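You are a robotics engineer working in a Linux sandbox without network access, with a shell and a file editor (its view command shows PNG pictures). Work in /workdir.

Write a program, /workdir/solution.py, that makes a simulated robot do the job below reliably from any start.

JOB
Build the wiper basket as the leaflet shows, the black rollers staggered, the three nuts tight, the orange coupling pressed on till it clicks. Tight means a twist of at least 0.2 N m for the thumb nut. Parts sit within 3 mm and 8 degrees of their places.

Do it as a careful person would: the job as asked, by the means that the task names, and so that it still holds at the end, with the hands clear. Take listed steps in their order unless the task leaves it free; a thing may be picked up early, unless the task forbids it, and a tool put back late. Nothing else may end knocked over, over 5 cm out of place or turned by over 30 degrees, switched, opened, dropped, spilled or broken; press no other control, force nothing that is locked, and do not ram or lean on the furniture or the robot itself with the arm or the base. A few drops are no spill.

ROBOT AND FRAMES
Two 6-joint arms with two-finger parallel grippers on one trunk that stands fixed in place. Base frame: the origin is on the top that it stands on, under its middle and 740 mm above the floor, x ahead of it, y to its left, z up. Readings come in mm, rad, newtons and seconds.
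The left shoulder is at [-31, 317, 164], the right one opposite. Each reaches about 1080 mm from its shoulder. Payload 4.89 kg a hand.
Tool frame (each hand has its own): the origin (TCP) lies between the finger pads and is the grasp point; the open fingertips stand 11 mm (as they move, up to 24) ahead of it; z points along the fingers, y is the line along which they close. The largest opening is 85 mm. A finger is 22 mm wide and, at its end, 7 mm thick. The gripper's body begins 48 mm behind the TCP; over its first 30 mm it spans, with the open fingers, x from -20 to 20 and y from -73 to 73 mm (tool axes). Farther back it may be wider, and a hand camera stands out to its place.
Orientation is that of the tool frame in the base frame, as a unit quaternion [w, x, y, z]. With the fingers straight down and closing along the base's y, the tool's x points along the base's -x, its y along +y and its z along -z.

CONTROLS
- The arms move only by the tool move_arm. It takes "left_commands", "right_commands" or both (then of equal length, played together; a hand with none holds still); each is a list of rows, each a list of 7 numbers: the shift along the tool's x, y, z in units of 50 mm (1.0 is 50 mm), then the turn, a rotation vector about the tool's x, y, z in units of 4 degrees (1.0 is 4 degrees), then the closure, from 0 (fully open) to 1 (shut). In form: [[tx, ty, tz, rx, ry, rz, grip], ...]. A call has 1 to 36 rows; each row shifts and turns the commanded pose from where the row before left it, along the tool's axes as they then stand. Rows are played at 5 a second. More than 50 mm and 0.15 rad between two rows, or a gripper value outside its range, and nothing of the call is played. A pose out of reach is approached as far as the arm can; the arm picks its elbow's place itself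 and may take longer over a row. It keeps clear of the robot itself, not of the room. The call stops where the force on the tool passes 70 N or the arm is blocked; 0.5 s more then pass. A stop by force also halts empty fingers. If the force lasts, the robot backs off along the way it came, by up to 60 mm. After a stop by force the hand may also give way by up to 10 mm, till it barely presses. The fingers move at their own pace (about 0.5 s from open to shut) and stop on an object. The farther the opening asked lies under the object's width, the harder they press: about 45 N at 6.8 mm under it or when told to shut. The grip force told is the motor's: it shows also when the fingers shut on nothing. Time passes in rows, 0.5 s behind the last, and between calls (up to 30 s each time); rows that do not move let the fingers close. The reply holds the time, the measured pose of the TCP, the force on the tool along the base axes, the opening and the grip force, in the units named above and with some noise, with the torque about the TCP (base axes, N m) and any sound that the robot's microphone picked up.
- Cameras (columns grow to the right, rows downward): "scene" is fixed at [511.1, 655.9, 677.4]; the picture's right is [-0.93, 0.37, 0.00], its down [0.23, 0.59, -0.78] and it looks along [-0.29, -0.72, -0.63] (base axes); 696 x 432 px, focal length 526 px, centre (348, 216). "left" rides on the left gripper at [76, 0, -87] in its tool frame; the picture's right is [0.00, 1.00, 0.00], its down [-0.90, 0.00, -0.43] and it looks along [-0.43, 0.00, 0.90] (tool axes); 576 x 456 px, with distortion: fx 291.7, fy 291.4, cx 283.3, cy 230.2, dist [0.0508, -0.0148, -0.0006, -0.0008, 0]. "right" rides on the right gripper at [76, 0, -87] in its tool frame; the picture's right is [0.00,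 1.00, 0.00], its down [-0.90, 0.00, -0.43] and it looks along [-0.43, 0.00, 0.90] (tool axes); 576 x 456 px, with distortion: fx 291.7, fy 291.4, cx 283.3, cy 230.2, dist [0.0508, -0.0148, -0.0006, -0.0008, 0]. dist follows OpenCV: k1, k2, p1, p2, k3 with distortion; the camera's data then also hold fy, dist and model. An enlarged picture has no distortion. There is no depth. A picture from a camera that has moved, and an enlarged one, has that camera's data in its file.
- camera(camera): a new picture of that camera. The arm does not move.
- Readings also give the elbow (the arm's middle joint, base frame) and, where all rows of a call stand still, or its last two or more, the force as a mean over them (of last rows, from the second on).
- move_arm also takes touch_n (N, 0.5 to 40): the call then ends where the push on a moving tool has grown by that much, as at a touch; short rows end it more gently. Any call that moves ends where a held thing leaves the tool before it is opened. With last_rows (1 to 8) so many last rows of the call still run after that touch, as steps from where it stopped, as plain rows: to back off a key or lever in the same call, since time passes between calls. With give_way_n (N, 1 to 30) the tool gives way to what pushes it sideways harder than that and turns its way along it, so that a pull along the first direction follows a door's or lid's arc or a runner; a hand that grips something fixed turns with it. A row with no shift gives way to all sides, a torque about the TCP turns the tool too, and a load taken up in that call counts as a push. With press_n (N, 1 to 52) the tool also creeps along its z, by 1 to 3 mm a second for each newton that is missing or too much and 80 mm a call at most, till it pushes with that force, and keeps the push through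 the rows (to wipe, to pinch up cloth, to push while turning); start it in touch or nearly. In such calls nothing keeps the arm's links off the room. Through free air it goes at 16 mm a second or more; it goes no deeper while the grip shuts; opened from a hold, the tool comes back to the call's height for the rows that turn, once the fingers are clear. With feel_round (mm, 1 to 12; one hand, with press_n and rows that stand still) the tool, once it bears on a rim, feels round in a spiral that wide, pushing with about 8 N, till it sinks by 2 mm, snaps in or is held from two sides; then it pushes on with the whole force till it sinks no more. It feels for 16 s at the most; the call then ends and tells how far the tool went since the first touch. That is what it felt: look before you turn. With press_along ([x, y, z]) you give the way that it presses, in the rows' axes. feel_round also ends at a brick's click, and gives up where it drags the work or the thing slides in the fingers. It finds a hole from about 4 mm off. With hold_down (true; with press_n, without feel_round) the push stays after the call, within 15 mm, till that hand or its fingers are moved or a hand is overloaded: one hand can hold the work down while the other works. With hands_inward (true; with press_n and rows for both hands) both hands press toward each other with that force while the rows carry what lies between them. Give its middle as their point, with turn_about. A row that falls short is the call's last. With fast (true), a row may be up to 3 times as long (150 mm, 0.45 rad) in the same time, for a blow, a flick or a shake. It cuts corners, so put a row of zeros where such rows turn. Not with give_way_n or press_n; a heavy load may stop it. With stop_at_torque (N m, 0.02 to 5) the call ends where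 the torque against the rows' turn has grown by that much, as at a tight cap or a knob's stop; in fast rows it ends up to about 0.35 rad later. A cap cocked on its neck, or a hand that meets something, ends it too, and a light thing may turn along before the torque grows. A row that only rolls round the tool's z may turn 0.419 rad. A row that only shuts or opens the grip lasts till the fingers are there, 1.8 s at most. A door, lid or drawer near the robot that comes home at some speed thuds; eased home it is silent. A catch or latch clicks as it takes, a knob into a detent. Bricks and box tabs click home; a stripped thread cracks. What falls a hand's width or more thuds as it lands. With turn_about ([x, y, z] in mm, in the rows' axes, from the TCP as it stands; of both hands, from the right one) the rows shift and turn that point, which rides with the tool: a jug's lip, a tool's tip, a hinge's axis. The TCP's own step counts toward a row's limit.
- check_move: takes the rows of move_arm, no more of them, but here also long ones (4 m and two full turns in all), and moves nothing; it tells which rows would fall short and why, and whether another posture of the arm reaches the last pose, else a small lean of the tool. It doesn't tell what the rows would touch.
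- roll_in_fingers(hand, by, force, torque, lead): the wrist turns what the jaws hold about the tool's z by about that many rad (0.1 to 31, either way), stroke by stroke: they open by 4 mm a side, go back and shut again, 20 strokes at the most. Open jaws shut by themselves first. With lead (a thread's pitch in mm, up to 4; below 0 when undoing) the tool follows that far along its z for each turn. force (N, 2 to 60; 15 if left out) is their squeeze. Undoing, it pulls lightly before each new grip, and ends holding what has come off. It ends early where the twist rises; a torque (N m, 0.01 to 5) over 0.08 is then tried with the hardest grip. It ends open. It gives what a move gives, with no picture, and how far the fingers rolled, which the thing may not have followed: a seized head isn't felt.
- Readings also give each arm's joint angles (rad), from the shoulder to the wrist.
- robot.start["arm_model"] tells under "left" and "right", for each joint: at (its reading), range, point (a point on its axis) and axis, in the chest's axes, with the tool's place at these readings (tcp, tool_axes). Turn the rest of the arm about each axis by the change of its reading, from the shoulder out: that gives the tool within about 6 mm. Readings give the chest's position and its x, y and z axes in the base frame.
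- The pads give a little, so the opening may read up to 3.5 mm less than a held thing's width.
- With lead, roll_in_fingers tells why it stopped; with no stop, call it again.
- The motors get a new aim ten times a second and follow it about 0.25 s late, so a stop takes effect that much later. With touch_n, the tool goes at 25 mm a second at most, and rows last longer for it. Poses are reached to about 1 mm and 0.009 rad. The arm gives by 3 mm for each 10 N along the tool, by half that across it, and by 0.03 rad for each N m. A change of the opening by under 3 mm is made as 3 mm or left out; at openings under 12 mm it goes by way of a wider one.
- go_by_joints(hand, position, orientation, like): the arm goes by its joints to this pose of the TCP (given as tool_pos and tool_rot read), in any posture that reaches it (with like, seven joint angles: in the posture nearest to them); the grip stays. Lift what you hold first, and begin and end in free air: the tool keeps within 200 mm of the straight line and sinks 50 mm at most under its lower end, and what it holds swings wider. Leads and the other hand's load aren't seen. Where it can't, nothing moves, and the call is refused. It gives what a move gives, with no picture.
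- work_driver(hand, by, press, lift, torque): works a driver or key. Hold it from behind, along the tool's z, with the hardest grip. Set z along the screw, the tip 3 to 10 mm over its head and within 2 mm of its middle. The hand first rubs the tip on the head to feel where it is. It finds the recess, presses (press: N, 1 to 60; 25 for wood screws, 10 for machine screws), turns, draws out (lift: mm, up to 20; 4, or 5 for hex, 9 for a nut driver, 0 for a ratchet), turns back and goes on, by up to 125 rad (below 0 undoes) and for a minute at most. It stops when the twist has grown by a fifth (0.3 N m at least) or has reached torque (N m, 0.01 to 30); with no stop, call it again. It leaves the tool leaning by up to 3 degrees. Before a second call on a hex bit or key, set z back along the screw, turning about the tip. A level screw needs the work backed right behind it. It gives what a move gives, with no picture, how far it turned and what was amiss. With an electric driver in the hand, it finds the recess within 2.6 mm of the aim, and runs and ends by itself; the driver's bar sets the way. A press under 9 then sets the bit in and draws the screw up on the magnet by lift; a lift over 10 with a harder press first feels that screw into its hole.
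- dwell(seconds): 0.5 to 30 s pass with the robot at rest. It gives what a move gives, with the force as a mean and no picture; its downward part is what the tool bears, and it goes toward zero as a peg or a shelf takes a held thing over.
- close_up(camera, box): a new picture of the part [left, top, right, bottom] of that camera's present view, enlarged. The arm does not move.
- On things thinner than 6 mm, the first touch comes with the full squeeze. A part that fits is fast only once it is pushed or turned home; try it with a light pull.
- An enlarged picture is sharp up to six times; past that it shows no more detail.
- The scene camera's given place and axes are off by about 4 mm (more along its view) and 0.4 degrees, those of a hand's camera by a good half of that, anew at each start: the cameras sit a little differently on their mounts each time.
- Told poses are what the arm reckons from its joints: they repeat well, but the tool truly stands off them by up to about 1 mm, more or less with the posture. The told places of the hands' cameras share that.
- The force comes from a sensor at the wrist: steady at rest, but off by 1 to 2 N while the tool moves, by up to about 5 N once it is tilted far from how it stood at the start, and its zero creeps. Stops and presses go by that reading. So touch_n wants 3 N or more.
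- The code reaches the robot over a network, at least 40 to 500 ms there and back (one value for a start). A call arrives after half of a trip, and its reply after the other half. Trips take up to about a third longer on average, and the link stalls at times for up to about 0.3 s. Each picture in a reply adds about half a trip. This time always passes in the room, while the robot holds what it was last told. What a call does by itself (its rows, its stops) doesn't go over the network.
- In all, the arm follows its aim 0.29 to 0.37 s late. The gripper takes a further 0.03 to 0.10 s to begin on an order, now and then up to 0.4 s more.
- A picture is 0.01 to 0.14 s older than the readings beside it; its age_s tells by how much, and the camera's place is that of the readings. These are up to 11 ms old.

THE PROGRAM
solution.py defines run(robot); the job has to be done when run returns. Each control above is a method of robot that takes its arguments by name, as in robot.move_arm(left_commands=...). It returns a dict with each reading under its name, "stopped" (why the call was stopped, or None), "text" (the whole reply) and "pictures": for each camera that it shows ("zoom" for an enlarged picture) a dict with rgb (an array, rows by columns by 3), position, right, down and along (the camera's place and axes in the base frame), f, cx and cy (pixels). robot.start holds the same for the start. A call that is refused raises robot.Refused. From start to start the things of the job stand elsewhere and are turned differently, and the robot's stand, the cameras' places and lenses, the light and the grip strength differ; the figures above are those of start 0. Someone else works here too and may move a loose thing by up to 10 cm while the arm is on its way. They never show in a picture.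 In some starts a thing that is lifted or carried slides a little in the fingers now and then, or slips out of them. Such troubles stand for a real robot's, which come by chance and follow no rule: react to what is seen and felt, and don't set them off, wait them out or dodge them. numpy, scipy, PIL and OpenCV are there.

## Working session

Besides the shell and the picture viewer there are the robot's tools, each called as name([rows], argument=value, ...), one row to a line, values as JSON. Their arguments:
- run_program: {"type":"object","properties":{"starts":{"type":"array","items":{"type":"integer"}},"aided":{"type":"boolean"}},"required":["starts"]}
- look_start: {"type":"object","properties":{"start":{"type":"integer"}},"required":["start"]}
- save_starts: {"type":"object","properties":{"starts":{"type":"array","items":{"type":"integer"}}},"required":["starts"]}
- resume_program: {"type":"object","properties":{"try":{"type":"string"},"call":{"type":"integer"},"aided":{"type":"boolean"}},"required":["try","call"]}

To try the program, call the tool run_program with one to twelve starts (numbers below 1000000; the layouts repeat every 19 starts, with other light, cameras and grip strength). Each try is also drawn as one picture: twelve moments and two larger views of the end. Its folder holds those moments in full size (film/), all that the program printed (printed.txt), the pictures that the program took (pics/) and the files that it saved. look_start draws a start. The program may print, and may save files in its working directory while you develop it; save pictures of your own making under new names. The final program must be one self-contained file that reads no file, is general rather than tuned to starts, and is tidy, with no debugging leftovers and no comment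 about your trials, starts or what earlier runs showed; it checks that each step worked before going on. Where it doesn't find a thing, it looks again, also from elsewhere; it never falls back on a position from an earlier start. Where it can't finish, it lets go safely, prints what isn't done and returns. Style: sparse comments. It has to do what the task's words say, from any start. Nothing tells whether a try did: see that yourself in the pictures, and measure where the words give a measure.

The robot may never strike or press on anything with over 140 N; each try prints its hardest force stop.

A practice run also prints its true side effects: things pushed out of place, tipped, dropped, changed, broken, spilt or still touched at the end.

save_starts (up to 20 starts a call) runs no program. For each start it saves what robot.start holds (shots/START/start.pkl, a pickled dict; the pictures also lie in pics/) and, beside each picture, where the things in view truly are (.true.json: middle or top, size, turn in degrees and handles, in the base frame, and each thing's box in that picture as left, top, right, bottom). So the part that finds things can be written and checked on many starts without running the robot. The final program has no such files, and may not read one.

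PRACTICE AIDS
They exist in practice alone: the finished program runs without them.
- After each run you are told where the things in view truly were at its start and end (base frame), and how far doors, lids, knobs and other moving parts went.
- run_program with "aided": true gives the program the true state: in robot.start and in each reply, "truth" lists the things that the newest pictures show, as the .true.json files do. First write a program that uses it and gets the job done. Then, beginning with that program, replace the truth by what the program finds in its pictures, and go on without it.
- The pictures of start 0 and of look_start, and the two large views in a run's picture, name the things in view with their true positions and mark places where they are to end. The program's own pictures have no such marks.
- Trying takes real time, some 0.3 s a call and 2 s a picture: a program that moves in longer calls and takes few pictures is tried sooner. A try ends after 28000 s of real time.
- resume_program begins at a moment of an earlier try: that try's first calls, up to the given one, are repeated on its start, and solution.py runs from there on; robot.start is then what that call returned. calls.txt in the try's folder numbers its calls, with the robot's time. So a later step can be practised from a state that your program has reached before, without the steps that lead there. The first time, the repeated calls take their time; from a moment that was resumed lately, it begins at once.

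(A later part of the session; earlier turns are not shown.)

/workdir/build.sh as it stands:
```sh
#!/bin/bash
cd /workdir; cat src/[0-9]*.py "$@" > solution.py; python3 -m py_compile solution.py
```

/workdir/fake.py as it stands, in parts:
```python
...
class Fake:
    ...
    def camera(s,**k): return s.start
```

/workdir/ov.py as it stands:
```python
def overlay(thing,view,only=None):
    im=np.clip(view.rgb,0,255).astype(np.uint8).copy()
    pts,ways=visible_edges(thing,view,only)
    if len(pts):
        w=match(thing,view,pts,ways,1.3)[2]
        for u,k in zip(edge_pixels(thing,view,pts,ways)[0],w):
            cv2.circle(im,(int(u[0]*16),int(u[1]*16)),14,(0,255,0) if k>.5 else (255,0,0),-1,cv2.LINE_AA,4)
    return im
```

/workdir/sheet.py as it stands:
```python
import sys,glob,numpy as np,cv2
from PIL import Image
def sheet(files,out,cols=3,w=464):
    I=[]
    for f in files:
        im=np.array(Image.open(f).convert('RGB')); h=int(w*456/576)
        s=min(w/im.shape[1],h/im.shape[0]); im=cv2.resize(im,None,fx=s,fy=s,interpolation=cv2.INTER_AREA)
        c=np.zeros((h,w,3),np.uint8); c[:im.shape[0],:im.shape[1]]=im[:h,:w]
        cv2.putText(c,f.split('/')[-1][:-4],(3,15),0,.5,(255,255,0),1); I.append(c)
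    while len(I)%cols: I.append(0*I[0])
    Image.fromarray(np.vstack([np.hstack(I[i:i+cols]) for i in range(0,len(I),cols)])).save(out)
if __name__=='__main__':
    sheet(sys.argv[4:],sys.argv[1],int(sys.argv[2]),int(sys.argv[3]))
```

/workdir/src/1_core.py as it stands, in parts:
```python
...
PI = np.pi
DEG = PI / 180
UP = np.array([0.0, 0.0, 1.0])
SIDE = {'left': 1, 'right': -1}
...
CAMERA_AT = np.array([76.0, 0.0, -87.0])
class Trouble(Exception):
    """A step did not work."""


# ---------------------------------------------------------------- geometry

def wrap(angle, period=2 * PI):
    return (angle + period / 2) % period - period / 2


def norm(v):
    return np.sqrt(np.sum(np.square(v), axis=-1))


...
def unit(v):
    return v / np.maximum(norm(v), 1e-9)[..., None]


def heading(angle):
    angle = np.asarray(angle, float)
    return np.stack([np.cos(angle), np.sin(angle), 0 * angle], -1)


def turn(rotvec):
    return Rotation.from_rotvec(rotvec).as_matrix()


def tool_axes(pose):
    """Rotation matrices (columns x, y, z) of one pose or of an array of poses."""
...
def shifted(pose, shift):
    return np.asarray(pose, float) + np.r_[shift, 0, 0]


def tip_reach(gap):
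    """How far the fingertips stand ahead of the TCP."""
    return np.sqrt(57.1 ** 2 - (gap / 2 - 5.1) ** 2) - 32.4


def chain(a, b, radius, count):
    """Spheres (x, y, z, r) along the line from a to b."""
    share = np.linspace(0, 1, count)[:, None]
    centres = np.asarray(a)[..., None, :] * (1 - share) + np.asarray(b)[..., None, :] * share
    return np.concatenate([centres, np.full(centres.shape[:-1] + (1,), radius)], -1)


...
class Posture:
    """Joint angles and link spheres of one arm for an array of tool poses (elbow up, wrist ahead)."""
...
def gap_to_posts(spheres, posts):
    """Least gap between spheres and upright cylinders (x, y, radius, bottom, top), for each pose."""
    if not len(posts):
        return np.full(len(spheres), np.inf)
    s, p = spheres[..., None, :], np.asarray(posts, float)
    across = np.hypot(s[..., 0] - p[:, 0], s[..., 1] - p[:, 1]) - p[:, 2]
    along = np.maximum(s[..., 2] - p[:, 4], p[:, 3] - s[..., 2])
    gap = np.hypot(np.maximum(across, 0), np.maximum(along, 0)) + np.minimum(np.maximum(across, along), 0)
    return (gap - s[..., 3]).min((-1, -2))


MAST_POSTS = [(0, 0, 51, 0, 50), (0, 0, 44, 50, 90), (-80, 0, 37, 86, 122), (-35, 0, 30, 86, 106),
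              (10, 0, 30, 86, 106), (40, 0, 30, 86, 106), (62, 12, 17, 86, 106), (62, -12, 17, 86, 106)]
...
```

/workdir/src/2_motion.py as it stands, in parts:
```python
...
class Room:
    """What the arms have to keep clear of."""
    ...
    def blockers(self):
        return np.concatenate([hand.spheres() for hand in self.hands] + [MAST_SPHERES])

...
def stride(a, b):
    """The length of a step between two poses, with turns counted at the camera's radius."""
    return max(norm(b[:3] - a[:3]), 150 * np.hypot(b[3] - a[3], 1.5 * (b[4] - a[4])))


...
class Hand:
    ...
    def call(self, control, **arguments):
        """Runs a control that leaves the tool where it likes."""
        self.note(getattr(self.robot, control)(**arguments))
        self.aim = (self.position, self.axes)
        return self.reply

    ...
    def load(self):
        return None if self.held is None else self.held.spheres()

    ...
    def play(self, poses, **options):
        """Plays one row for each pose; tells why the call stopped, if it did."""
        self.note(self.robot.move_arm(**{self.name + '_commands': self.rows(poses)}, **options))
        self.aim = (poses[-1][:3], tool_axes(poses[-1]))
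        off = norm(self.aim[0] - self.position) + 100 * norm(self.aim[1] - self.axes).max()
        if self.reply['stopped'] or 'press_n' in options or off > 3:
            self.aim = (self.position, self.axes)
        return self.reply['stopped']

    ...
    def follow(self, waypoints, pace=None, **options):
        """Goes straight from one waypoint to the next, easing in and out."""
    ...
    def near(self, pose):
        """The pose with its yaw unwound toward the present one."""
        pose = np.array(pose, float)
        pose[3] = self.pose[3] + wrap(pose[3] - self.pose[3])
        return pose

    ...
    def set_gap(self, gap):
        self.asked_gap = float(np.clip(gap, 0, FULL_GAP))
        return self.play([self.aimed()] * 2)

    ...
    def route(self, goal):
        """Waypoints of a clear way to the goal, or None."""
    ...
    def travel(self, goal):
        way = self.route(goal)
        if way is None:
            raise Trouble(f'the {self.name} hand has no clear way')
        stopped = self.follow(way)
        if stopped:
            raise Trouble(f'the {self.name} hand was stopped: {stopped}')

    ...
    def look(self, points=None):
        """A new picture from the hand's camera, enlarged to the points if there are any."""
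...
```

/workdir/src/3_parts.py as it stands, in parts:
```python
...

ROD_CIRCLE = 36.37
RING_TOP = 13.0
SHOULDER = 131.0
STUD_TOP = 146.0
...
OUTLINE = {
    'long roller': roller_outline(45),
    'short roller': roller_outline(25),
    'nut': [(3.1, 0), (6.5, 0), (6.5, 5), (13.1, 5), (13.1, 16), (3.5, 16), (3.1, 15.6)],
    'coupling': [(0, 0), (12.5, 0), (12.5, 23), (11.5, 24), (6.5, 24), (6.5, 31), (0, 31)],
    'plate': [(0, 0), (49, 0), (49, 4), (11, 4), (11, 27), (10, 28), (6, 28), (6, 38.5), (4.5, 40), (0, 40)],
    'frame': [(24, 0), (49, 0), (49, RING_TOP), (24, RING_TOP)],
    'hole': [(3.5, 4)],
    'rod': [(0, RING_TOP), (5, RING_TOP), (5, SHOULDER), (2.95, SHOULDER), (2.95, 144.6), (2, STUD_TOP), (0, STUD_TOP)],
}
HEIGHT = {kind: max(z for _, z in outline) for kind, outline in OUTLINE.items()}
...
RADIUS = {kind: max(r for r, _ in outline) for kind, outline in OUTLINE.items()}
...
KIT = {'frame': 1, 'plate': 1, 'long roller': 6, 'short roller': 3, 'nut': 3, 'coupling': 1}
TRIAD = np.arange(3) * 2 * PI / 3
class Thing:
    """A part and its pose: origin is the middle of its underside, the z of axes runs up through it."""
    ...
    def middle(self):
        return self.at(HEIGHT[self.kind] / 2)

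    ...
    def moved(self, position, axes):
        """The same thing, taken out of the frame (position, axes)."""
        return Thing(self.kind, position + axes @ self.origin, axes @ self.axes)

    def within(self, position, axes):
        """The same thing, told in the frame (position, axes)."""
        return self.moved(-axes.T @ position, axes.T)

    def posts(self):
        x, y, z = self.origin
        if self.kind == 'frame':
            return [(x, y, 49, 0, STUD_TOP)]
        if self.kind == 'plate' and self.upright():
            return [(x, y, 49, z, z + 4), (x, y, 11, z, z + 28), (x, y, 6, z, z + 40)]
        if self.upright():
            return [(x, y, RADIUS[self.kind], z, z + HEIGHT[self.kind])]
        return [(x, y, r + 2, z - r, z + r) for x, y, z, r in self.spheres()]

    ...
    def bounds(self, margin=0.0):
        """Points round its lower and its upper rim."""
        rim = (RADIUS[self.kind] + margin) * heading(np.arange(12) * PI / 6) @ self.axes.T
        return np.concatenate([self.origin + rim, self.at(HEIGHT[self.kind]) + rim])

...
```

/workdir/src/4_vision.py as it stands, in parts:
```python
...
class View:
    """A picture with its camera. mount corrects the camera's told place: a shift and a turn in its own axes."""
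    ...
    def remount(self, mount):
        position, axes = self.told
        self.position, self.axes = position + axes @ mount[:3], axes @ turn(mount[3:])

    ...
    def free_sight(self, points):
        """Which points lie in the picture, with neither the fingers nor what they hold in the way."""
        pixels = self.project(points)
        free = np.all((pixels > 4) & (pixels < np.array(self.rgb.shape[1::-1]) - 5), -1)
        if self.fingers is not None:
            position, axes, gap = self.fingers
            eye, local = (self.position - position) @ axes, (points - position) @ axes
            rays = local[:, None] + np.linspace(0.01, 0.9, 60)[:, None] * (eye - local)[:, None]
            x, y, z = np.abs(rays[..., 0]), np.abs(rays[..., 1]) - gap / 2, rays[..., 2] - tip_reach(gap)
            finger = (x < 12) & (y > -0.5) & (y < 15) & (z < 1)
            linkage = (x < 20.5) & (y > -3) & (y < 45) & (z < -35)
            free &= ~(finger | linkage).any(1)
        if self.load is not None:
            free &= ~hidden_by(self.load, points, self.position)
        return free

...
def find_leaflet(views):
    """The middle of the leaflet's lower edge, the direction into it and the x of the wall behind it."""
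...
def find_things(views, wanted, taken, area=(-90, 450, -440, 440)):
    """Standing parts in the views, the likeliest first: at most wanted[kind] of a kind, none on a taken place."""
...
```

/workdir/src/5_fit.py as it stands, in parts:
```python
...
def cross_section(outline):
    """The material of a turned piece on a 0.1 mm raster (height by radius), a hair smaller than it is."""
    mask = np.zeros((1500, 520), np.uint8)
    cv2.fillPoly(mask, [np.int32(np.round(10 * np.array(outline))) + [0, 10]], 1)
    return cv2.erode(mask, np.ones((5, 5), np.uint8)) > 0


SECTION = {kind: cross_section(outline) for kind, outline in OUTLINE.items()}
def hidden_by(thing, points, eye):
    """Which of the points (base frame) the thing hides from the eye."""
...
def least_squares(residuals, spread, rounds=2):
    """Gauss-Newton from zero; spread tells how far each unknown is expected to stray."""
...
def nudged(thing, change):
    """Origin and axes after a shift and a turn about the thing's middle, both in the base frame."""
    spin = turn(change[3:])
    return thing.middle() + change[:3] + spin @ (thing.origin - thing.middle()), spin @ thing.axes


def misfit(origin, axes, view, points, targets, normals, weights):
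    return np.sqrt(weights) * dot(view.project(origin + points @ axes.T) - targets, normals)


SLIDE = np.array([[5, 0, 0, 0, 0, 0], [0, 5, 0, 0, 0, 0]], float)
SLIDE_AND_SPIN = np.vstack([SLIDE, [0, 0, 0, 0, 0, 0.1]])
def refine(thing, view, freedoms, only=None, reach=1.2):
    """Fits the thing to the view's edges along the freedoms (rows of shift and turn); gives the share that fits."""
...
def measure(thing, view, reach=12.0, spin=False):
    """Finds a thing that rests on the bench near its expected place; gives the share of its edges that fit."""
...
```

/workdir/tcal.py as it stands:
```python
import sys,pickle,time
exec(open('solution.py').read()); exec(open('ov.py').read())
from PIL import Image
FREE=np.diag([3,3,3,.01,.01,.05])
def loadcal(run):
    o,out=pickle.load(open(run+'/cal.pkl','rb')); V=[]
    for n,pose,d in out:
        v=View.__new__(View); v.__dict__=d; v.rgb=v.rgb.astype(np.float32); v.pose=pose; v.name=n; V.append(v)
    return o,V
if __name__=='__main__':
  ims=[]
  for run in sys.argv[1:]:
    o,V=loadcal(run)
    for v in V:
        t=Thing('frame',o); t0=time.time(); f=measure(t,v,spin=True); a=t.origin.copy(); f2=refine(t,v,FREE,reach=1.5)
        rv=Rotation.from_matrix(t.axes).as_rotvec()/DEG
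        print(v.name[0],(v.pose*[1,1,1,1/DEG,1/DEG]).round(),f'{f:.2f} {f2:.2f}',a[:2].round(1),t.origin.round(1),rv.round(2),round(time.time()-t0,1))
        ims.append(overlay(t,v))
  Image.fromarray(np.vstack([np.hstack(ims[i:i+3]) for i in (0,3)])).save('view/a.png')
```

```bash
cd /workdir
python3 - <<'EOF'
s=open('src/3_parts.py').read()
s=s.replace("ROD_CIRCLE = 36.37\nRING_TOP = 13.0","ROD_CIRCLE = 36.0\nRING_TOP = 14.0")
s=s.replace("[(24, 0), (49, 0), (49, RING_TOP), (24, RING_TOP)]","[(23.7, 0), (48.5, 0), (48.5, RING_TOP), (23.7, RING_TOP)]")
s=s.replace("(2.95, SHOULDER), (2.95, 144.6)","(2.92, SHOULDER), (2.92, 144.4)")
s=s.replace("(0, 0), (49, 0), (49, 4), (11, 4)","(0, 0), (48.5, 0), (48.5, 4), (11, 4)")
s=s.replace("[(3.1, 0), (6.5, 0), (6.5, 5), (13.1, 5), (13.1, 16), (3.5, 16), (3.1, 15.6)]","[(3.4, 0), (6.5, 0), (6.5, 5), (13, 5), (13, 16), (3.4, 16)]")
s=s.replace("""        if self.kind == 'frame':
            return [(x, y, 49, 0, STUD_TOP)]
""","")
s=s.replace("return [(x, y, 49, z, z + 4)","return [(x, y, RADIUS['plate'], z, z + 4)")
s+='''

class Basket(Thing):
    """The frame with the parts that are on it. Its x points to the front rod; the rods count anticlockwise."""

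    def __init__(self, origin):
        super().__init__('frame', origin)
        self.fitted = []

    def spin(self):
        return np.arctan2(self.axes[1, 0], self.axes[0, 0])

    def level(self):
        self.origin, self.axes = self.at(100) * [1, 1, 0], turn(self.spin() * UP)

    def placed(self, kind, place):
        return Thing(kind, place).moved(self.origin, self.axes)

    def solids(self):
        return super().solids() + [(piece, place + offset) for kind, place in self.fitted
                                   for piece, offset in Thing(kind, place).solids()]

    def posts(self):
        posts = [(*self.origin[:2], RADIUS['frame'], 0, RING_TOP)]
        for x, y, _ in self.origin + ROD_CIRCLE * heading(TRIAD) @ self.axes.T:
            posts += [(x, y, 5, 0, SHOULDER), (x, y, 3, 0, STUD_TOP)]
        return posts + [post for kind, place in self.fitted for post in self.placed(kind, place).posts()]
'''
open('src/3_parts.py','w').write(s)
s=open('src/4_vision.py').read()
s=s.replace("""        if self.load is not None:
            free &= ~hidden_by(self.load, points, self.position)
        return free""","""        if self.load is not None:
            free &= ~hidden_by(self.load, points, self.position)
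        return free & (gap_to_posts(chain(points, self.position, 0, 30)[:, 1:], MAST_POSTS) > 0)""")
open('src/4_vision.py','w').write(s)
s=open('src/1_core.py').read()
s=s.replace('''    """Least gap between spheres and upright cylinders (x, y, radius, bottom, top), for each pose."""
    if not len(posts):''','''    """Least gap between spheres and upright cylinders (x, y, radius, bottom, top), for each pose."""
    if not len(posts) or not len(spheres):''')
open('src/1_core.py','w').write(s)
EOF
cat > src/6_job.py <<'EOF'


# ---------------------------------------------------------------- the job

# How a standing part is taken: its width there, the height of the grip's middle, how far the fingertips
# reach past that, and the height that they have to stay above.
GRIP = {'long roller': (25.5, 35, 10, 0), 'short roller': (25.5, 16, 9, 0), 'nut': (26.5, 10.5, 6, 0),
        'coupling': (25, 14, 8, 0), 'plate': (22, 18, 9, 4)}
YAWS = np.arange(-180, 180, 10) * DEG
TILTS = np.array([0, -12, 12, -22, 22, -30, 30, -38, 38]) * DEG
ALL_WAYS = np.diag([3, 3, 3, 0.01, 0.01, 0.05])


def rod_place(rod, height):
    return ROD_CIRCLE * heading(TRIAD[rod]) + height * UP


def grasp_poses(thing, yaws, tilts):
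    width, height, bite, floor = GRIP[thing.kind]
    poses = np.c_[np.zeros((len(yaws), 3)), yaws, tilts]
    height = np.maximum(height, floor + 2.5 + bite * np.cos(tilts) + 11 * np.abs(np.sin(tilts)))
    poses[:, :3] = thing.origin + np.outer(height, UP) - (tip_reach(width) - bite) * tool_axes(poses)[..., 2]
    return poses


def backed_off(poses, distance):
    poses = np.array(poses, float)
    poses[..., :3] -= np.asarray(distance)[..., None] * tool_axes(poses)[..., 2]
    return poses


def carrying(held, place, yaws):
    """Tool poses that hold the part upright with its underside at the place."""
    yaws = np.asarray(yaws, float)
    poses = np.zeros(yaws.shape + (5,))
    poses[..., 3], poses[..., 4] = yaws, np.arctan2(-held.axes[0, 2], -held.axes[2, 2])
    poses[..., :3] = place - tool_axes(poses) @ held.origin
    return poses


class Job:
    def __init__(self, robot):
        self.robot = robot
        self.room = Room()
        self.hands = [Hand(robot, name, self.room) for name in SIDE]
        self.basket = None

    # ------------------------------------------------------------ getting about

    def park(self, hand):
        pose = np.array([300, 440 * hand.side, 330, PI, 0])
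        if stride(hand.pose, hand.near(pose)) > 5:
            hand.travel(pose)

    def make_way_for(self, hand):
        for other in self.hands:
            if other is not hand:
                self.park(other)

    def go_to_best(self, hand, poses, slack, cost):
        """Goes to the cheapest of the safe poses that can be got to; gives its index."""
        cost = (cost + 2.5 * np.maximum(14 - slack, 0) + 4 * np.abs(wrap(poses[:, 3] - hand.pose[3]))
                + 30 * np.maximum(np.abs(Posture(hand.side, poses).roll) - 2.5, 0))
        for i in [i for i in np.argsort(cost) if slack[i] > 0][:36:3]:
            way = hand.route(poses[i])
            if way is not None:
                hand.go(way)
                return i
        raise NoWay(f'the {hand.name} hand has no clear way')

    # ------------------------------------------------------------ looking

    def survey(self):
        for hand in sorted(self.hands, key=lambda hand: -abs(hand.pose[1])):
            self.park(hand)
        views = [View(self.robot.camera(camera='scene')['pictures']['scene'], blockers=self.room.blockers())]
        for hand in self.hands:
            s = hand.side
            for pose in ([175, 110 * s, 340, -s * PI / 2, 5 * DEG], [150, -20 * s, 340, s * PI / 2, -25 * DEG]):
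                hand.travel(pose)
                views.append(hand.look())
            self.park(hand)
        return views

    def prepare(self):
        views = self.survey()
        self.room.leaflet = find_leaflet(views)
        things = find_things(views, KIT, [])
        self.room.things = [thing for thing in things if thing.kind != 'frame']
        self.basket = self.room.basket = Basket(next(thing.origin for thing in things if thing.kind == 'frame'))
        for hand in sorted(self.hands, key=lambda hand: hand.side * self.side_of('nut'), reverse=True):
            self.calibrate(hand)
        front = self.room.leaflet[2] + PI
        self.basket.axes = turn((front + wrap(self.basket.spin() - front, 2 * PI / 3)) * UP)

    def side_of(self, kind):
        return np.sign(sum(thing.origin[1] for thing in self.room.things if thing.kind == kind))

    def calibrate(self, hand):
        """Finds how the camera truly sits on the hand, from views of the frame at several turns of the wrist."""
        self.make_way_for(hand)
        basket, sightings = self.basket, []
        poses = np.array([[*basket.origin[:2], 185, yaw, 0] for yaw in YAWS])
        poses = poses[self.room.slack(hand, poses) > 6]
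        poses = poses[np.argsort(Posture(hand.side, poses).roll)]
        poses = poses[np.round(np.linspace(0.08, 0.92, 4) * (len(poses) - 1)).astype(int)]
        for pose in poses:
            hand.travel(pose)
            view = hand.look(basket.bounds(6))
            basket.level()
            measure(basket, view, spin=not sightings)
            if refine(basket, view, ALL_WAYS, reach=1.5) > 0.6:
                sightings.append((view, basket.pairs))
        basket.level()

        def misfits(x):
            for view, _ in sightings:
                view.remount(x[:6])
            origin, axes = nudged(basket, np.r_[x[6:8], 0, 0, 0, x[8]])
            return 0.2 * np.concatenate([misfit(origin, axes, view, *pairs) for view, pairs in sightings])

        x = least_squares(misfits, [3, 3, 3, 0.004, 0.004, 0.004, 5, 5, 0.05], 3)
        hand.mount = x[:6]
        basket.origin, basket.axes = nudged(basket, np.r_[x[6:8], 0, 0, 0, x[8]])
        note('mount', hand.name, len(sightings), x[:3], 5 * np.std(misfits(x)), basket.origin, basket.spin() / DEG)

    def find_basket(self, hand):
        basket = self.basket
        before = basket.at(140), basket.spin()
        basket.level()
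        view = hand.look(basket.bounds(5))
        measure(basket, view, 6)
        fit = refine(basket, view, ALL_WAYS)
        note(' basket', fit, basket.at(140) - before[0], (basket.spin() - before[1]) / DEG, basket.axes[:2, 2] / DEG, pic=(view, basket))
        if fit < 0.45:
            raise Trouble('the frame is not where it was')
        return view

    def find_held(self, hand):
        held = hand.held.moved(hand.position, hand.axes)
        view = hand.look(held.bounds(4))
        view.load = None
        x, y, z = hand.axes.T
        ways = [np.r_[3 * x, 0, 0, 0], np.r_[3 * z, 0, 0, 0], np.r_[y, 0, 0, 0], np.r_[0, 0, 0, 0.05 * y]]
        if held.kind == 'plate':
            ways += [np.r_[0, 0, 0, 0.05 * held.axes[:, 2]], np.r_[0, 0, 0, 0.01 * np.cross(y, held.axes[:, 2])]]
        fit = refine(held, view, np.array(ways), reach=1.5)
        held = held.within(hand.position, hand.axes)
        note(' held', fit, held.middle() - hand.held.middle(), (held.axes[:, 2] - hand.held.axes[:, 2]) / DEG, pic=(view, held.moved(hand.position, hand.axes)))
        hand.held = held

    # ------------------------------------------------------------ picking

    def hover_over(self, hand, thing):
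        """Chooses how to take the thing and goes to where the fingers point at it."""
        room, gap = self.room, GRIP[thing.kind][0] + 16
        grasps = grasp_poses(thing, *(a.ravel() for a in np.meshgrid(YAWS, TILTS)))
        back = (88 - grasps[:, 2] + 24 * (np.cos(grasps[:, 4]) - 1)) / np.cos(grasps[:, 4])
        back = np.maximum(back, 45)
        hovers = backed_off(grasps, back)
        slack = np.min([room.slack(hand, backed_off(grasps, share * back), gap, skip=thing)
                        for share in (0, 0.5, 1)], 0)
        sight = chain(thing.middle(), hovers[:, :3] + tool_axes(hovers) @ CAMERA_AT, 10, 12)[:, 1:]
        hidden = gap_to_posts(sight, MAST_POSTS + self.basket.posts()) < 0
        tilt = np.abs(grasps[:, 4])
        cost = 50 * tilt + 25 * hidden + 60 * (tilt > 0) * (thing.kind in ('nut', 'coupling'))
        hand.asked_gap = gap
        i = self.go_to_best(hand, hovers, slack, cost)
        note('hover', hand.name, thing.kind, thing.origin[:2], grasps[i, 3:] / DEG, slack[i])
        return grasps[i, 3:], back[i]

    def pick(self, kind):
        room = self.room
        thing = min((t for t in room.things if t.kind == kind), key=lambda t: norm(t.origin - self.basket.origin))
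        hand = max(self.hands, key=lambda hand: hand.side * (thing.origin[1] + 70 * self.side_of(kind)))
        self.make_way_for(hand)
        (yaw, tilt), back = self.hover_over(hand, thing)
        view = hand.look(thing.bounds(12))
        before = thing.origin
        fit = measure(thing, view, spin=kind == 'plate')
        note(' seen', fit, thing.origin - before, pic=(view, thing))
        if fit < 0.4:
            raise Trouble('not there')
        grasp = hand.near(grasp_poses(thing, np.r_[yaw], np.r_[tilt])[0])
        hand.follow([backed_off(grasp, back - 8)])
        if hand.follow([grasp], pace=6, touch_n=7):
            raise Trouble('touched')
        note(' at grasp', hand.pose[:3] - grasp[:3], (hand.near(grasp)[3:] - hand.pose[3:]) / DEG, hand.force)
        hand.set_gap(0)
        note(' gap', hand.gap, hand.force, hand.position - grasp[:3])
        room.things.remove(thing)
        hand.held = thing.within(hand.position, hand.axes)
        hand.held.origin[1] = 0
        hand.follow([backed_off(grasp, back)])
        return hand

    # ------------------------------------------------------------ rollers

    def fit_roller(self, kind, rod):
        basket, room = self.basket, self.room
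        place = rod_place(rod, RING_TOP)
        place[2] += sum(HEIGHT[k] for k, p in basket.fitted if norm((p - place)[:2]) < 1)
        hand = self.pick(kind)
        heights = np.linspace(STUD_TOP + 18, place[2] + 1, 30)
        paths = np.array([carrying(hand.held, basket.placed(kind, rod_place(rod, z)).origin, YAWS) for z in heights])
        slack = np.min([room.slack(hand, paths.reshape(-1, 5), hand.gap + more) for more in (0, 12)], 0)
        slack = np.minimum.accumulate(slack.reshape(len(heights), -1))
        depth = np.maximum((slack > 1.5).sum(0) - 1, 0)
        i = self.go_to_best(hand, paths[0], np.where(heights[depth] < 110, slack[0], -1), heights[depth])
        low, yaw = heights[depth[i]], YAWS[i]
        note('roller', kind, rod, yaw / DEG, 'fall', low - place[2])
        self.find_held(hand)
        self.find_basket(hand)

        def at(z):
            return hand.near(carrying(hand.held, basket.placed(kind, rod_place(rod, z)).origin, yaw))

        hand.follow([at(STUD_TOP + 5)])
        note(' entry', hand.pose[:3] - at(STUD_TOP + 5)[:3], hand.force)
        stopped = hand.follow([at(low)], pace=5, touch_n=8)
        note(' down', stopped, hand.pose[:3] - at(low)[:3], hand.force)
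        if stopped:
            raise Trouble('stuck')
        top = at(STUD_TOP + 18)
        hand.held = None
        hand.set_gap(hand.gap + 13)
        note(' open', hand.reply['text'][-200:])
        hand.follow([top])
        basket.fitted.append((kind, place))
        self.find_basket(hand)


STEPS = [('prepare',)] + [('fit_roller', 'short roller' if rod == layer else 'long roller', rod)
                          for layer in range(3) for rod in range(3)]
EOF
python3 - <<'EOF'
s=open('/workdir/src/2_motion.py').read()
s=s.replace("""            raise Trouble(f'the {self.name} hand has no clear way')
        stopped = self.follow(way)
""","""            raise NoWay(f'the {self.name} hand has no clear way')
        self.go(way)

    def go(self, way):
        stopped = self.follow(way)
""")
open('/workdir/src/2_motion.py','w').write(s)
s=open('/workdir/src/1_core.py').read()
s=s.replace('''    """A step did not work."""
''','''    """A step did not work."""


class NoWay(Trouble):
    """A hand cannot get to where it is needed."""
''')
open('/workdir/src/1_core.py','w').write(s)
EOF
cat > dev.py <<'EOF'


import pickle, os, glob, traceback
from PIL import Image
exec(open('/workdir/ov.py').read())
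CLOCK=[0.0]; COUNT=[0]
def fmt(a):
    if isinstance(a,np.ndarray): return '['+' '.join(f'{x:.1f}' for x in a.ravel())+']'
    if isinstance(a,(float,np.floating)): return f'{a:.2f}'
    return str(a)
def note(*a,pic=None):
    tag=''
    if pic:
        COUNT[0]+=1; tag=f' #{COUNT[0]}'
        Image.fromarray(overlay(pic[1],pic[0])).save(f'ov_{COUNT[0]:03d}.jpg',quality=90)
        v=dict(pic[0].__dict__); v['cache']={}; v['rgb']=np.uint8(v['rgb']); v['load']=v['load'] and (v['load'].kind,v['load'].origin,v['load'].axes)
        pickle.dump((v,pic[1].kind,pic[1].origin,pic[1].axes,getattr(pic[1],'fitted',None)),open(f'ov_{COUNT[0]:03d}.pkl','wb'))
    open('log.txt','a').write(f'{CLOCK[0]:.0f} '+' '.join(map(fmt,a))+tag+'\n')
class Proxy:
    def __init__(s,r): s.r=r; s.start=r.start; s.Refused=r.Refused
    def __getattr__(s,n):
        def f(**k):
            x=getattr(s.r,n)(**k); CLOCK[0]=x.get('clock',CLOCK[0])
            if x.get('stopped') or 'sound' in x['text'] or 'heard' in x['text']: note('   !',n,x.get('stopped'),{k:v for k,v in x.items() if 'sound' in k or 'hear' in k})
            return x
        return f
def save(job,k):
    class P(pickle.Pickler):
        def persistent_id(s,o):
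            if isinstance(o,Proxy): return 'robot'
            if isinstance(o,type) and globals().get(o.__name__) is o and o.__name__ in('Job','Hand','Room','Thing','Basket','View'): return o.__name__
    P(open(f'ck_{k:02d}.pkl','wb')).dump(job); note(f'=== step {k} at clock {CLOCK[0]}')
def restore(path,robot):
    class U(pickle.Unpickler):
        def persistent_load(s,p): return robot if p=='robot' else globals()[p]
    return U(open(path,'rb')).load()
def run(robot):
    robot=Proxy(robot); first=0
    if robot.start.get('clock',1)>0:
        path=open('/workdir/resume.txt').read().strip(); job=restore('/workdir/'+path,robot); first=int(path[-6:-4])
    else: job=Job(robot)
    try:
        for k,(name,*a) in list(enumerate(STEPS))[first:]:
            if k:
                job.hands[0].call('dwell',seconds=.5) if False else None
                save(job,k)
            getattr(job,name)(*a)
    except Exception:
        note(traceback.format_exc()); print(traceback.format_exc()[-600:])
EOF
./build.sh dev.py
```

```text
(no output)
```

run_program(starts=[2])

```text
start 2: the program ran to its end; ended at 146 s after 55 calls; force stops 0; side effects: wb roller10 is still touched; picture: runs/009_start2/film.png
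truly, at the start (base frame, mm): wiper frame middle [208.0, 20.0, 73.0], turned -108.0 degrees; long roller middle [314.0, 300.0, 23.0], turned -93.0 degrees; long roller middle [295.0, 171.0, 23.0], turned -68.0 degrees; long roller middle [216.0, 171.0, 23.0], turned -79.0 degrees; short roller middle [39.0, 268.0, 13.0], turned -110.0 degrees; long roller middle [15.0, 161.0, 23.0], turned -102.0 degrees; long roller middle [152.0, 179.0, 23.0], turned -104.0 degrees; short roller middle [96.0, 53.0, 13.0], turned -85.0 degrees; top plate middle [212.0, -176.0, 20.0], turned -86.0 degrees; thumb nut middle [100.0, -44.0, 8.0], turned -106.0 degrees; thumb nut middle [125.0, -174.0, 8.0], turned -80.0 degrees; thumb nut middle [66.0, -288.0, 8.0], turned -125.0 degrees; drive coupling middle [237.0, -309.0, 16.0], turned -114.0 degrees; leaflet middle [452.0, 27.0, 133.0], turned -90.0 degrees
truly, at the end (base frame, mm): wiper frame middle [209.0, 20.0, 73.0], turned -108.0 degrees; short roller middle [108.0, 277.0, 13.0], turned -71.0 degrees; long roller middle [314.0, 300.0, 23.0], turned -93.0 degrees; long roller middle [295.0, 171.0, 23.0], turned -68.0 degrees; long roller middle [217.0, -15.0, 151.0], turned -69.0 degrees; short roller middle [39.0, 268.0, 13.0], turned -110.0 degrees; long roller middle [204.0, 328.0, 23.0], turned -72.0 degrees; long roller middle [15.0, 161.0, 23.0], turned -102.0 degrees; long roller middle [152.0, 179.0, 23.0], turned -104.0 degrees; short roller middle [174.0, 30.0, 27.0], turned -83.0 degrees; top plate middle [212.0, -176.0, 20.0], turned -86.0 degrees; thumb nut middle [100.0, -44.0, 8.0], turned -106.0 degrees; thumb nut middle [125.0, -174.0, 8.0], turned -80.0 degrees; thumb nut middle [66.0, -288.0, 8.0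], turned -125.0 degrees; drive coupling middle [237.0, -309.0, 16.0], turned -114.0 degrees; leaflet middle [452.0, 27.0, 133.0], turned -90.0 degrees
Traceback (most recent call last):
  File "solution.py", line 1158, in run
    getattr(job,name)(*a)
    ~~~~~~~~~~~~~~~~~^^^^
  File "solution.py", line 1100, in fit_roller
    raise Trouble('stuck')
<run_path>.Trouble: stuck
```

```bash
cd /workdir && cat runs/009_start2/log.txt | head -40; python3 sheet.py view/a.png 4 440 runs/009_start2/ov_*.jpg
```

```text
69 mount right 4 [-1.5 1.2 0.8] 2.51 [207.8 19.0 0.0] 42.10
95 mount left 4 [1.0 -1.0 -3.0] 5.61 [208.5 20.6 0.0] 41.93
95 === step 1 at clock 95.3
100 hover left short roller [95.3 53.8] [-100.0 -12.0] 11.93
100  seen 0.71 [1.1 0.8 0.0] #1
105  at grasp [1.0 0.9 0.5] [0.1 -0.0] [0.1 -0.1 0.9]
106  gap 26.00 [0.4 0.6 2.8] [1.1 0.8 0.6]
113 roller short roller 0 -110.00 fall 57.52
113  held 0.70 [0.6 -0.4 -1.6] [0.3 -0.0 0.1] #2
113  basket 0.88 [-0.3 0.1 0.0] -0.04 [-0.2 -0.1] #3
116  entry [0.4 0.3 -0.2] [0.3 0.3 0.6]
120  down None [0.1 0.4 -0.5] [0.2 -0.1 1.0]
122  open right_elbow: [-156.0, -241.0, 484.0]
left joints allow a turn about the tool's z of: [5.061, -0.873]
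chest position: [-0.1, -0.1, 164.1]
chest axes: [[1.0, 0.0, 0.0], [0.0, 1.0, 0.0], [0.0, 0.0, 1.0]]
124  basket 0.86 [0.1 0.1 -0.3] -0.14 [-0.2 -0.0] #4
124 === step 2 at clock 124.0
127 hover left long roller [215.0 172.0] [-130.0 0.0] 15.43
127  seen 0.69 [1.0 -0.7 0.0] #5
132  at grasp [0.9 0.9 -0.9] [-0.1 0.2] [0.2 -0.1 0.5]
134  gap 26.00 [-0.1 0.2 0.5] [0.9 0.9 -0.8]
141 roller long roller 1 -120.00 fall 36.97
141  held 0.84 [1.1 -0.2 -1.1] [0.1 0.0 0.0] #6
141  basket 0.81 [-0.1 0.0 0.3] -0.11 [-0.2 -0.0] #7
144  entry [1.0 1.0 -0.8] [0.1 0.4 0.2]
146    ! move_arm stopped in row 8 (left hand): the force on the tool changed by as much as was asked; the commanded pose now lies on the row's line, as far along as the tool got {}
146  down stopped in row 8 (left hand): the force on the tool changed by as much as was asked; the commanded pose now lies on the row's line, as far along as the tool got [0.2 0.3 79.0] [0.2 0.4 -0.2]
146 Traceback (most recent call last):
  File "solution.py", line 1158, in run
    getattr(job,name)(*a)
    ~~~~~~~~~~~~~~~~~^^^^
  File "solution.py", line 1100, in fit_roller
    raise Trouble('stuck')
<run_path>.Trouble: stuck
```

View /workdir/view/a.png

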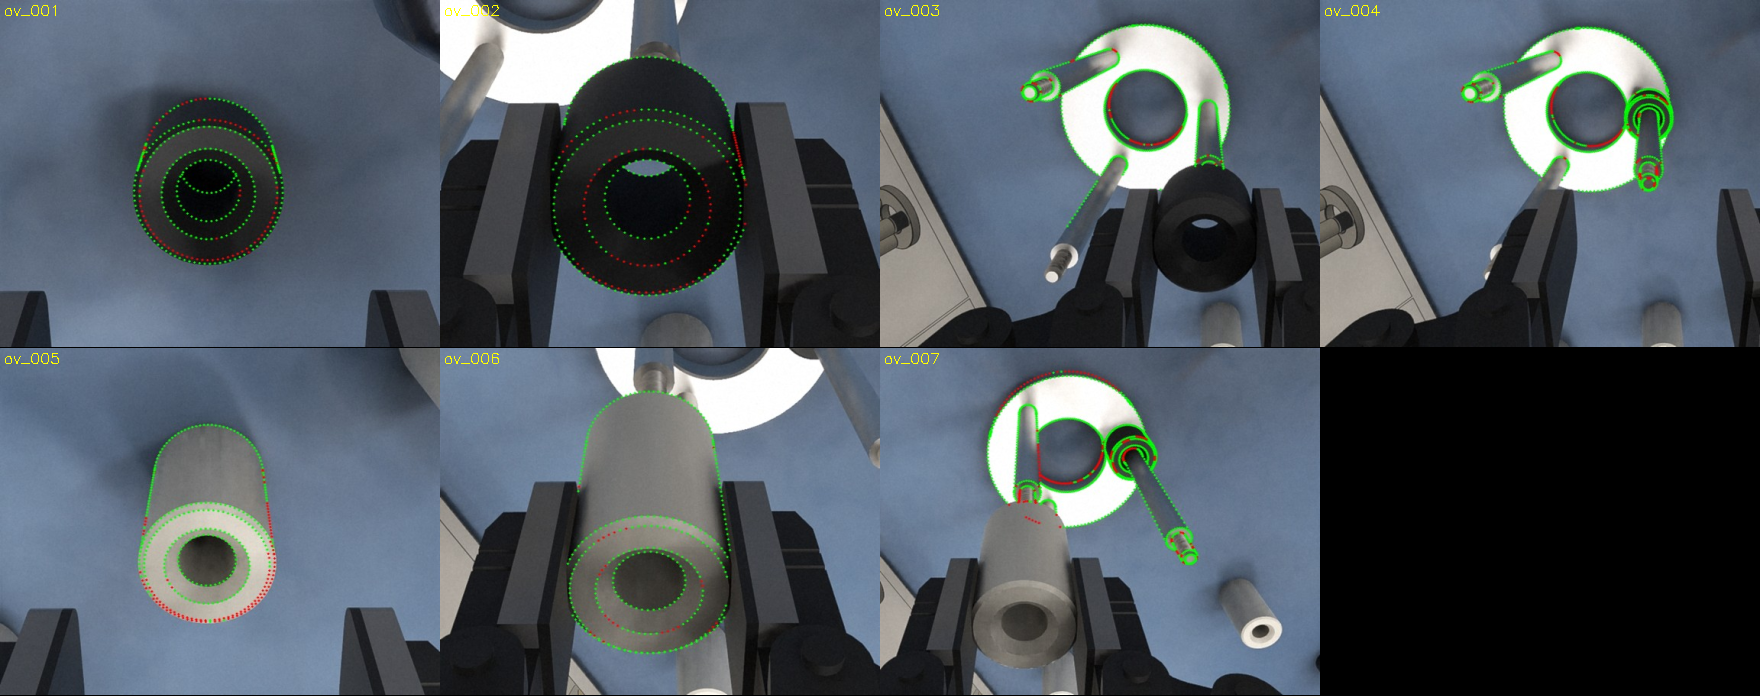

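```bash
cd /workdir && grep -n "95.3" runs/009_start2/calls.txt; sed -n 30,36p runs/009_start2/calls.txt; echo runs/009_start2/ck_01.pkl > resume.txt
cat > exp.py <<'EOF'

def experiment(self):
    L,R=self.hands
    h=L
    p=np.array([250,150,200,-PI/2,0]); h.travel(p); p=h.near(p)
    def err(): return np.r_[h.position-p[:3],(h.pose[3:]-p[3:])/DEG].round(2).tolist()
    note('arrive',err()); h.call2=None
    for i in range(2): h.play([p]*5); note('wait',err())
    for ax in (0,1):
        out=[]; p0=h.position.copy(); q=p.copy()
        for d in [.3]*6+[-.3]*9+[.3]*3:
            q[ax]+=d; h.play([q]); out.append(f'{q[ax]-p[ax]:.1f}:{h.position[ax]-p0[ax]:.1f}')
        note('steps',ax,' '.join(out))
    for i in range(7):
        p[2]-=3; h.aim=(h.position,h.aim[1]); h.play([p]); note('stair',err())
    for i in range(3):
        p[2]-=20; h.follow([p],pace=5); note('down',err())
    out=[]
    for h,kinds in ((L,('long roller','short roller')),(R,('plate','nut','coupling'))):
        self.make_way_for(h)
        for kind in kinds:
            t=max((t for t in self.room.things if t.kind==kind),key=lambda t:t.origin[0]-abs(t.origin[1])*.3)
            for yaw,tilt in ((-100,0),(0,0),(100,0),(100,25),(-100,25),(-100,-25)):
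                g=grasp_poses(t,np.r_[h.side*(PI/2+yaw*DEG)],np.r_[tilt*DEG])[0]; g=backed_off(g,45 if kind!='plate' else 60)
                h.asked_gap=85
                if self.room.slack(h,g,85)[0]<0: continue
                try: h.travel(g)
                except Trouble: continue
                v=h.look(t.bounds(7)); v.rgb=np.uint8(v.rgb); out.append((kind,t.origin,v.__dict__))
    pickle.dump(out,open('parts.pkl','wb'))
Job.experiment=experiment
STEPS[1:]=[('experiment',)]
EOF
./build.sh dev.py exp.py
```

```text
29:29 95.3 s move_arm
30 95.6 s close_up
31 99.5 s move_arm
32 99.8 s close_up
33 101.5 s move_arm
34 105.0 s move_arm
35 106.5 s move_arm
36 108.6 s move_arm
```

resume_program(try="runs/009_start2", call=29)

```text
start 2: the program ran to its end; ended at 212 s after 70 calls; force stops 0; side effects: none; picture: runs/010_start2/film.png
truly, at the start (base frame, mm): wiper frame middle [208.0, 20.0, 73.0], turned -108.0 degrees; long roller middle [314.0, 300.0, 23.0], turned -93.0 degrees; long roller middle [295.0, 171.0, 23.0], turned -68.0 degrees; long roller middle [216.0, 171.0, 23.0], turned -79.0 degrees; short roller middle [39.0, 268.0, 13.0], turned -110.0 degrees; long roller middle [15.0, 161.0, 23.0], turned -102.0 degrees; long roller middle [152.0, 179.0, 23.0], turned -104.0 degrees; short roller middle [96.0, 53.0, 13.0], turned -85.0 degrees; top plate middle [212.0, -176.0, 20.0], turned -86.0 degrees; thumb nut middle [100.0, -44.0, 8.0], turned -106.0 degrees; thumb nut middle [125.0, -174.0, 8.0], turned -80.0 degrees; thumb nut middle [66.0, -288.0, 8.0], turned -125.0 degrees; drive coupling middle [237.0, -309.0, 16.0], turned -114.0 degrees; leaflet middle [452.0, 27.0, 133.0], turned -90.0 degrees
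truly, at the end (base frame, mm): wiper frame middle [208.0, 20.0, 73.0], turned -108.0 degrees; long roller middle [314.0, 300.0, 23.0], turned -93.0 degrees; long roller middle [295.0, 171.0, 23.0], turned -68.0 degrees; long roller middle [216.0, 171.0, 23.0], turned -79.0 degrees; long roller middle [152.0, 179.0, 23.0], turned -104.0 degrees; short roller middle [96.0, 53.0, 13.0], turned -85.0 degrees; top plate middle [212.0, -176.0, 20.0], turned -86.0 degrees; thumb nut middle [100.0, -44.0, 8.0], turned -106.0 degrees; thumb nut middle [125.0, -174.0, 8.0], turned -80.0 degrees; thumb nut middle [66.0, -288.0, 8.0], turned -125.0 degrees; drive coupling middle [237.0, -309.0, 16.0], turned -114.0 degrees; leaflet middle [452.0, 27.0, 133.0], turned -90.0 degrees
```

```bash
cd /workdir && cat runs/010_start2/log.txt; cat > tparts.py <<'EOF'
exec(open('tcal.py').read().split("if __name__")[0])
data=pickle.load(open('runs/010_start2/parts.pkl','rb')); ims=[]
for kind in ('long roller','short roller','plate','nut','coupling'):
    V=[]
    for k,o,d in data:
        if k==kind:
            v=View.__new__(View); v.__dict__=d; v.rgb=np.float32(v.rgb); v.t=Thing(k,o); measure(v.t,v,6,spin=k=='plate'); V.append(v)
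    for it in range(3):
        O=np.array(OUTLINE[kind],float); n=len(O)
        for v in V: v.f=refine(v.t,v,SLIDE_AND_SPIN if kind=='plate' else SLIDE,reach=.6)
        H=np.zeros((2*n,2*n)); g=np.zeros(2*n); o=np.mean([v.t.origin for v in V],0)
        J=[];Rr=[]
        for vi,v in enumerate(V):
            P=v.t.pairs; r=norm(P[0][:,:2]); r0=misfit(v.t.origin,v.t.axes,v,*P); cols=[]
            for j in range(n):
                onr=np.abs(r-O[j,0])<1e-6; ex=onr&(np.abs(P[0][:,2]-O[j,1])<1e-6); sil=onr&~np.isin(P[0][:,2],O[:,1])
                cols.append(misfit(v.t.origin,v.t.axes,v,P[0]+1e-3*(ex+.5*sil)[:,None]*unit(P[0]*[1,1,0]),*P[1:])-r0)
                cols.append(misfit(v.t.origin,v.t.axes,v,P[0]+1e-3*ex[:,None]*UP,*P[1:])-r0)
            Jp=np.array([misfit(*nudged(v.t,e*1e-3),v,*P)-r0 for e in np.eye(6)[:3]]).T/1e-3
            B=np.zeros((len(r0)+3,3*len(V)+2)); B[:len(r0),3*vi:3*vi+3]=Jp; B[len(r0):,3*vi:3*vi+3]=np.eye(3)*40; B[len(r0):len(r0)+2,-2:]=-np.eye(2)*40
            J.append(np.c_[np.r_[np.array(cols).T/1e-3,np.zeros((3,2*n))],B]); Rr.append(np.r_[r0,40*(v.t.origin-o)])
        J=np.vstack(J); Rr=np.concatenate(Rr); x=-np.linalg.solve(J.T@J+np.eye(J.shape[1])*300,J.T@Rr)
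        O2=O+x[:2*n].reshape(-1,2)
        for j in range(n):
            if O[j,0]==O[j-1,0]: O2[j,0]=O2[j-1,0]=(O2[j,0]+O2[j-1,0])/2
        OUTLINE[kind]=[tuple(p) for p in O2]; SECTION[kind]=cross_section(OUTLINE[kind])
    print(kind,len(V),[round(v.f,2) for v in V],O2.round(2).tolist(),np.std([v.t.origin for v in V],0).round(2))
    ims.append(np.vstack([overlay(V[i].t,V[i]) for i in (0,-2)]))
Image.fromarray(np.hstack(ims)).resize((2000,633)).save('view/a.png')
EOF
python3 tparts.py
```

```text
0 === step 1 at clock 0.0
98 arrive [0.4, 0.5, -0.6, 0.08, -0.08]
100 wait [0.5, 0.4, -0.6, 0.08, 0.0]
102 wait [0.5, 0.4, -0.6, 0.08, 0.0]
122 steps 0 0.3:0.0 0.6:0.0 0.9:0.0 1.2:0.0 1.5:0.0 1.8:-0.1 1.5:-0.1 1.2:-0.1 0.9:0.0 0.6:0.0 0.3:0.0 0.0:-0.1 -0.3:0.0 -0.6:0.0 -0.9:0.0 -0.6:0.0 -0.3:0.0 0.0:0.0
142 steps 1 0.3:-0.1 0.6:-0.1 0.9:-0.1 1.2:-0.1 1.5:0.0 1.8:-0.1 1.5:-0.1 1.2:-0.1 0.9:-0.1 0.6:-0.1 0.3:-0.1 0.0:-0.1 -0.3:-0.1 -0.6:-0.1 -0.9:-0.1 -0.6:-0.1 -0.3:-0.1 0.0:-0.1
143 stair [0.5, 0.3, 0.4, 0.0, -0.0]
144 stair [-0.3, 0.1, -0.4, 0.08, 0.0]
145 stair [0.5, -0.6, 0.7, 0.08, 0.0]
146 stair [-0.5, 0.4, -0.5, 0.08, 0.0]
147 stair [0.5, 0.8, 0.2, 0.08, 0.0]
149 stair [-0.4, -0.5, -0.3, 0.0, -0.0]
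150 stair [0.6, -0.1, -0.3, 0.08, 0.0]
151 down [0.3, -0.2, 19.8, 0.08, 0.0]
154 down [0.5, -0.4, 0.1, 0.08, 0.08]
156 down [0.5, -0.6, 0.2, 0.08, 0.08]
long roller 4 [0.93, 0.86, 0.87, 0.92] [[5.51, 2.5], [8.0, 0.0], [11.89, -0.04], [13.01, 1.35], [13.01, 44.39], [12.03, 45.48], [7.95, 45.43], [5.51, 43.02]] [0.14 0.19 0.  ]
numpy/_core/fromnumeric.py:3860: RuntimeWarning: Mean of empty slice.
  return _methods._mean(a, axis=axis, dtype=dtype,
numpy/_core/_methods.py:144: RuntimeWarning: invalid value encountered in scalar divide
  ret = ret.dtype.type(ret / rcount)
Traceback (most recent call last):
  File "/workdir/tparts.py", line 22, in <module>
    J=np.vstack(J); Rr=np.concatenate(Rr); x=-np.linalg.solve(J.T@J+np.eye(J.shape[1])*300,J.T@Rr)
ValueError: need at least one array to concatenate
```

View /workdir/view/a.png

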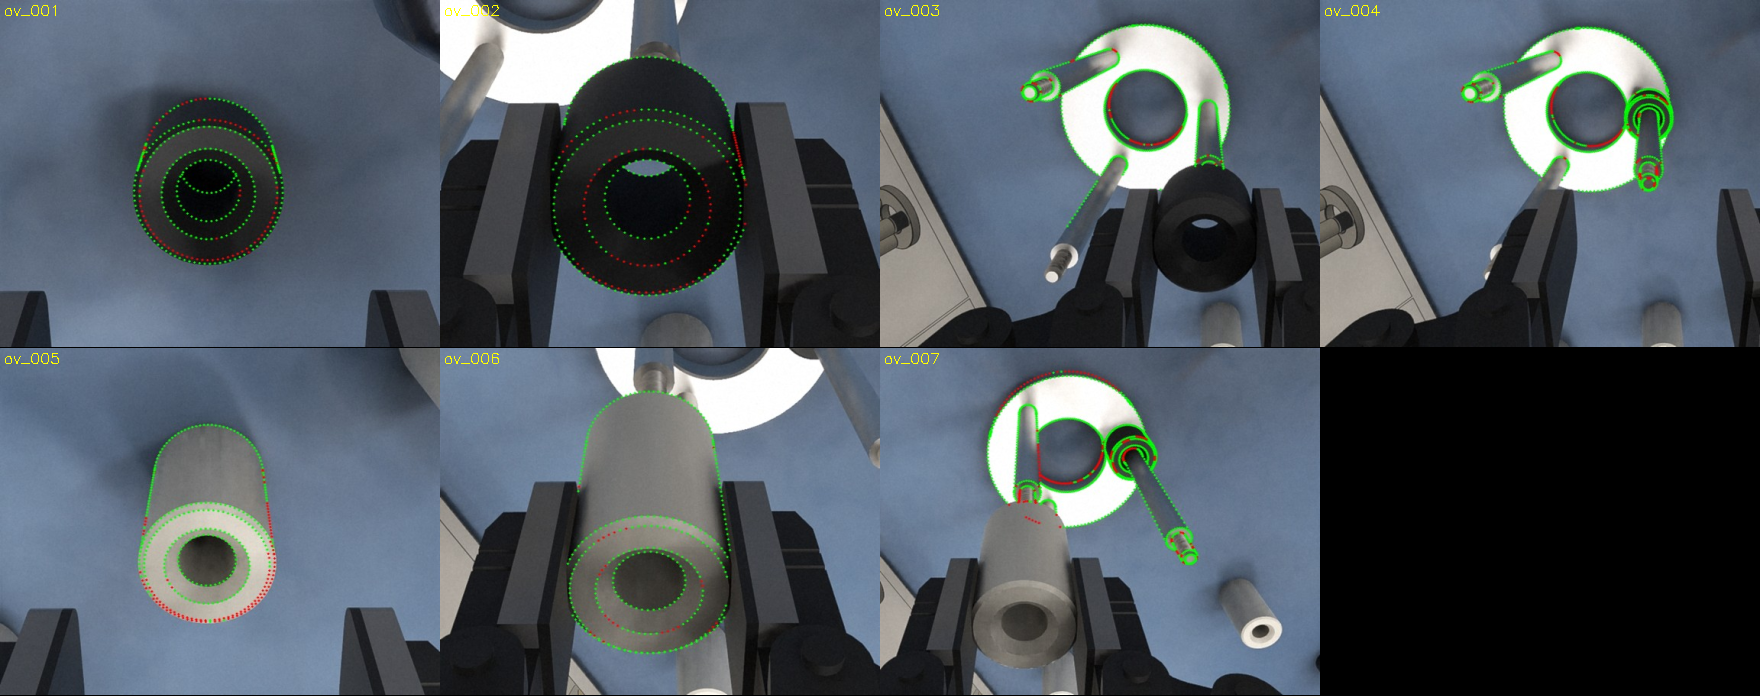

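```bash
cd /workdir && sed -i 's/self.aim = (poses\[-1\]\[:3\], tool_axes/self.aim = (poses[-1][:3].copy(), tool_axes/' src/2_motion.py && python3 - <<'EOF'
s=open('exp.py').read()
s=s.replace("""    for i in range(7):
        p[2]-=3; h.aim=(h.position,h.aim[1]); h.play([p]); note('stair',err())""","""    for i in range(6):
        p[2]-=3; h.play([p]); note('plain stair',err())
    for i in range(4):
        h.play([shifted(p,[0,0,4]),p,p]); note('bob',err())""")
s=s.replace("((L,('long roller','short roller')),(R,('plate','nut','coupling')))","((L,('short roller',)),)").replace("key=lambda t:t.origin[0]-abs(t.origin[1])*.3","key=lambda t:-abs(t.origin[1])").replace("45 if kind","75 if kind")
open('exp.py','w').write(s)
s=open('tparts.py').read()
s=s.replace("; ims=[]","+pickle.load(open('runs/011_start2/parts.pkl','rb')); ims=[]")
open('tparts.py','w').write(s)
EOF
./build.sh dev.py exp.py
```

```text
(no output)
```

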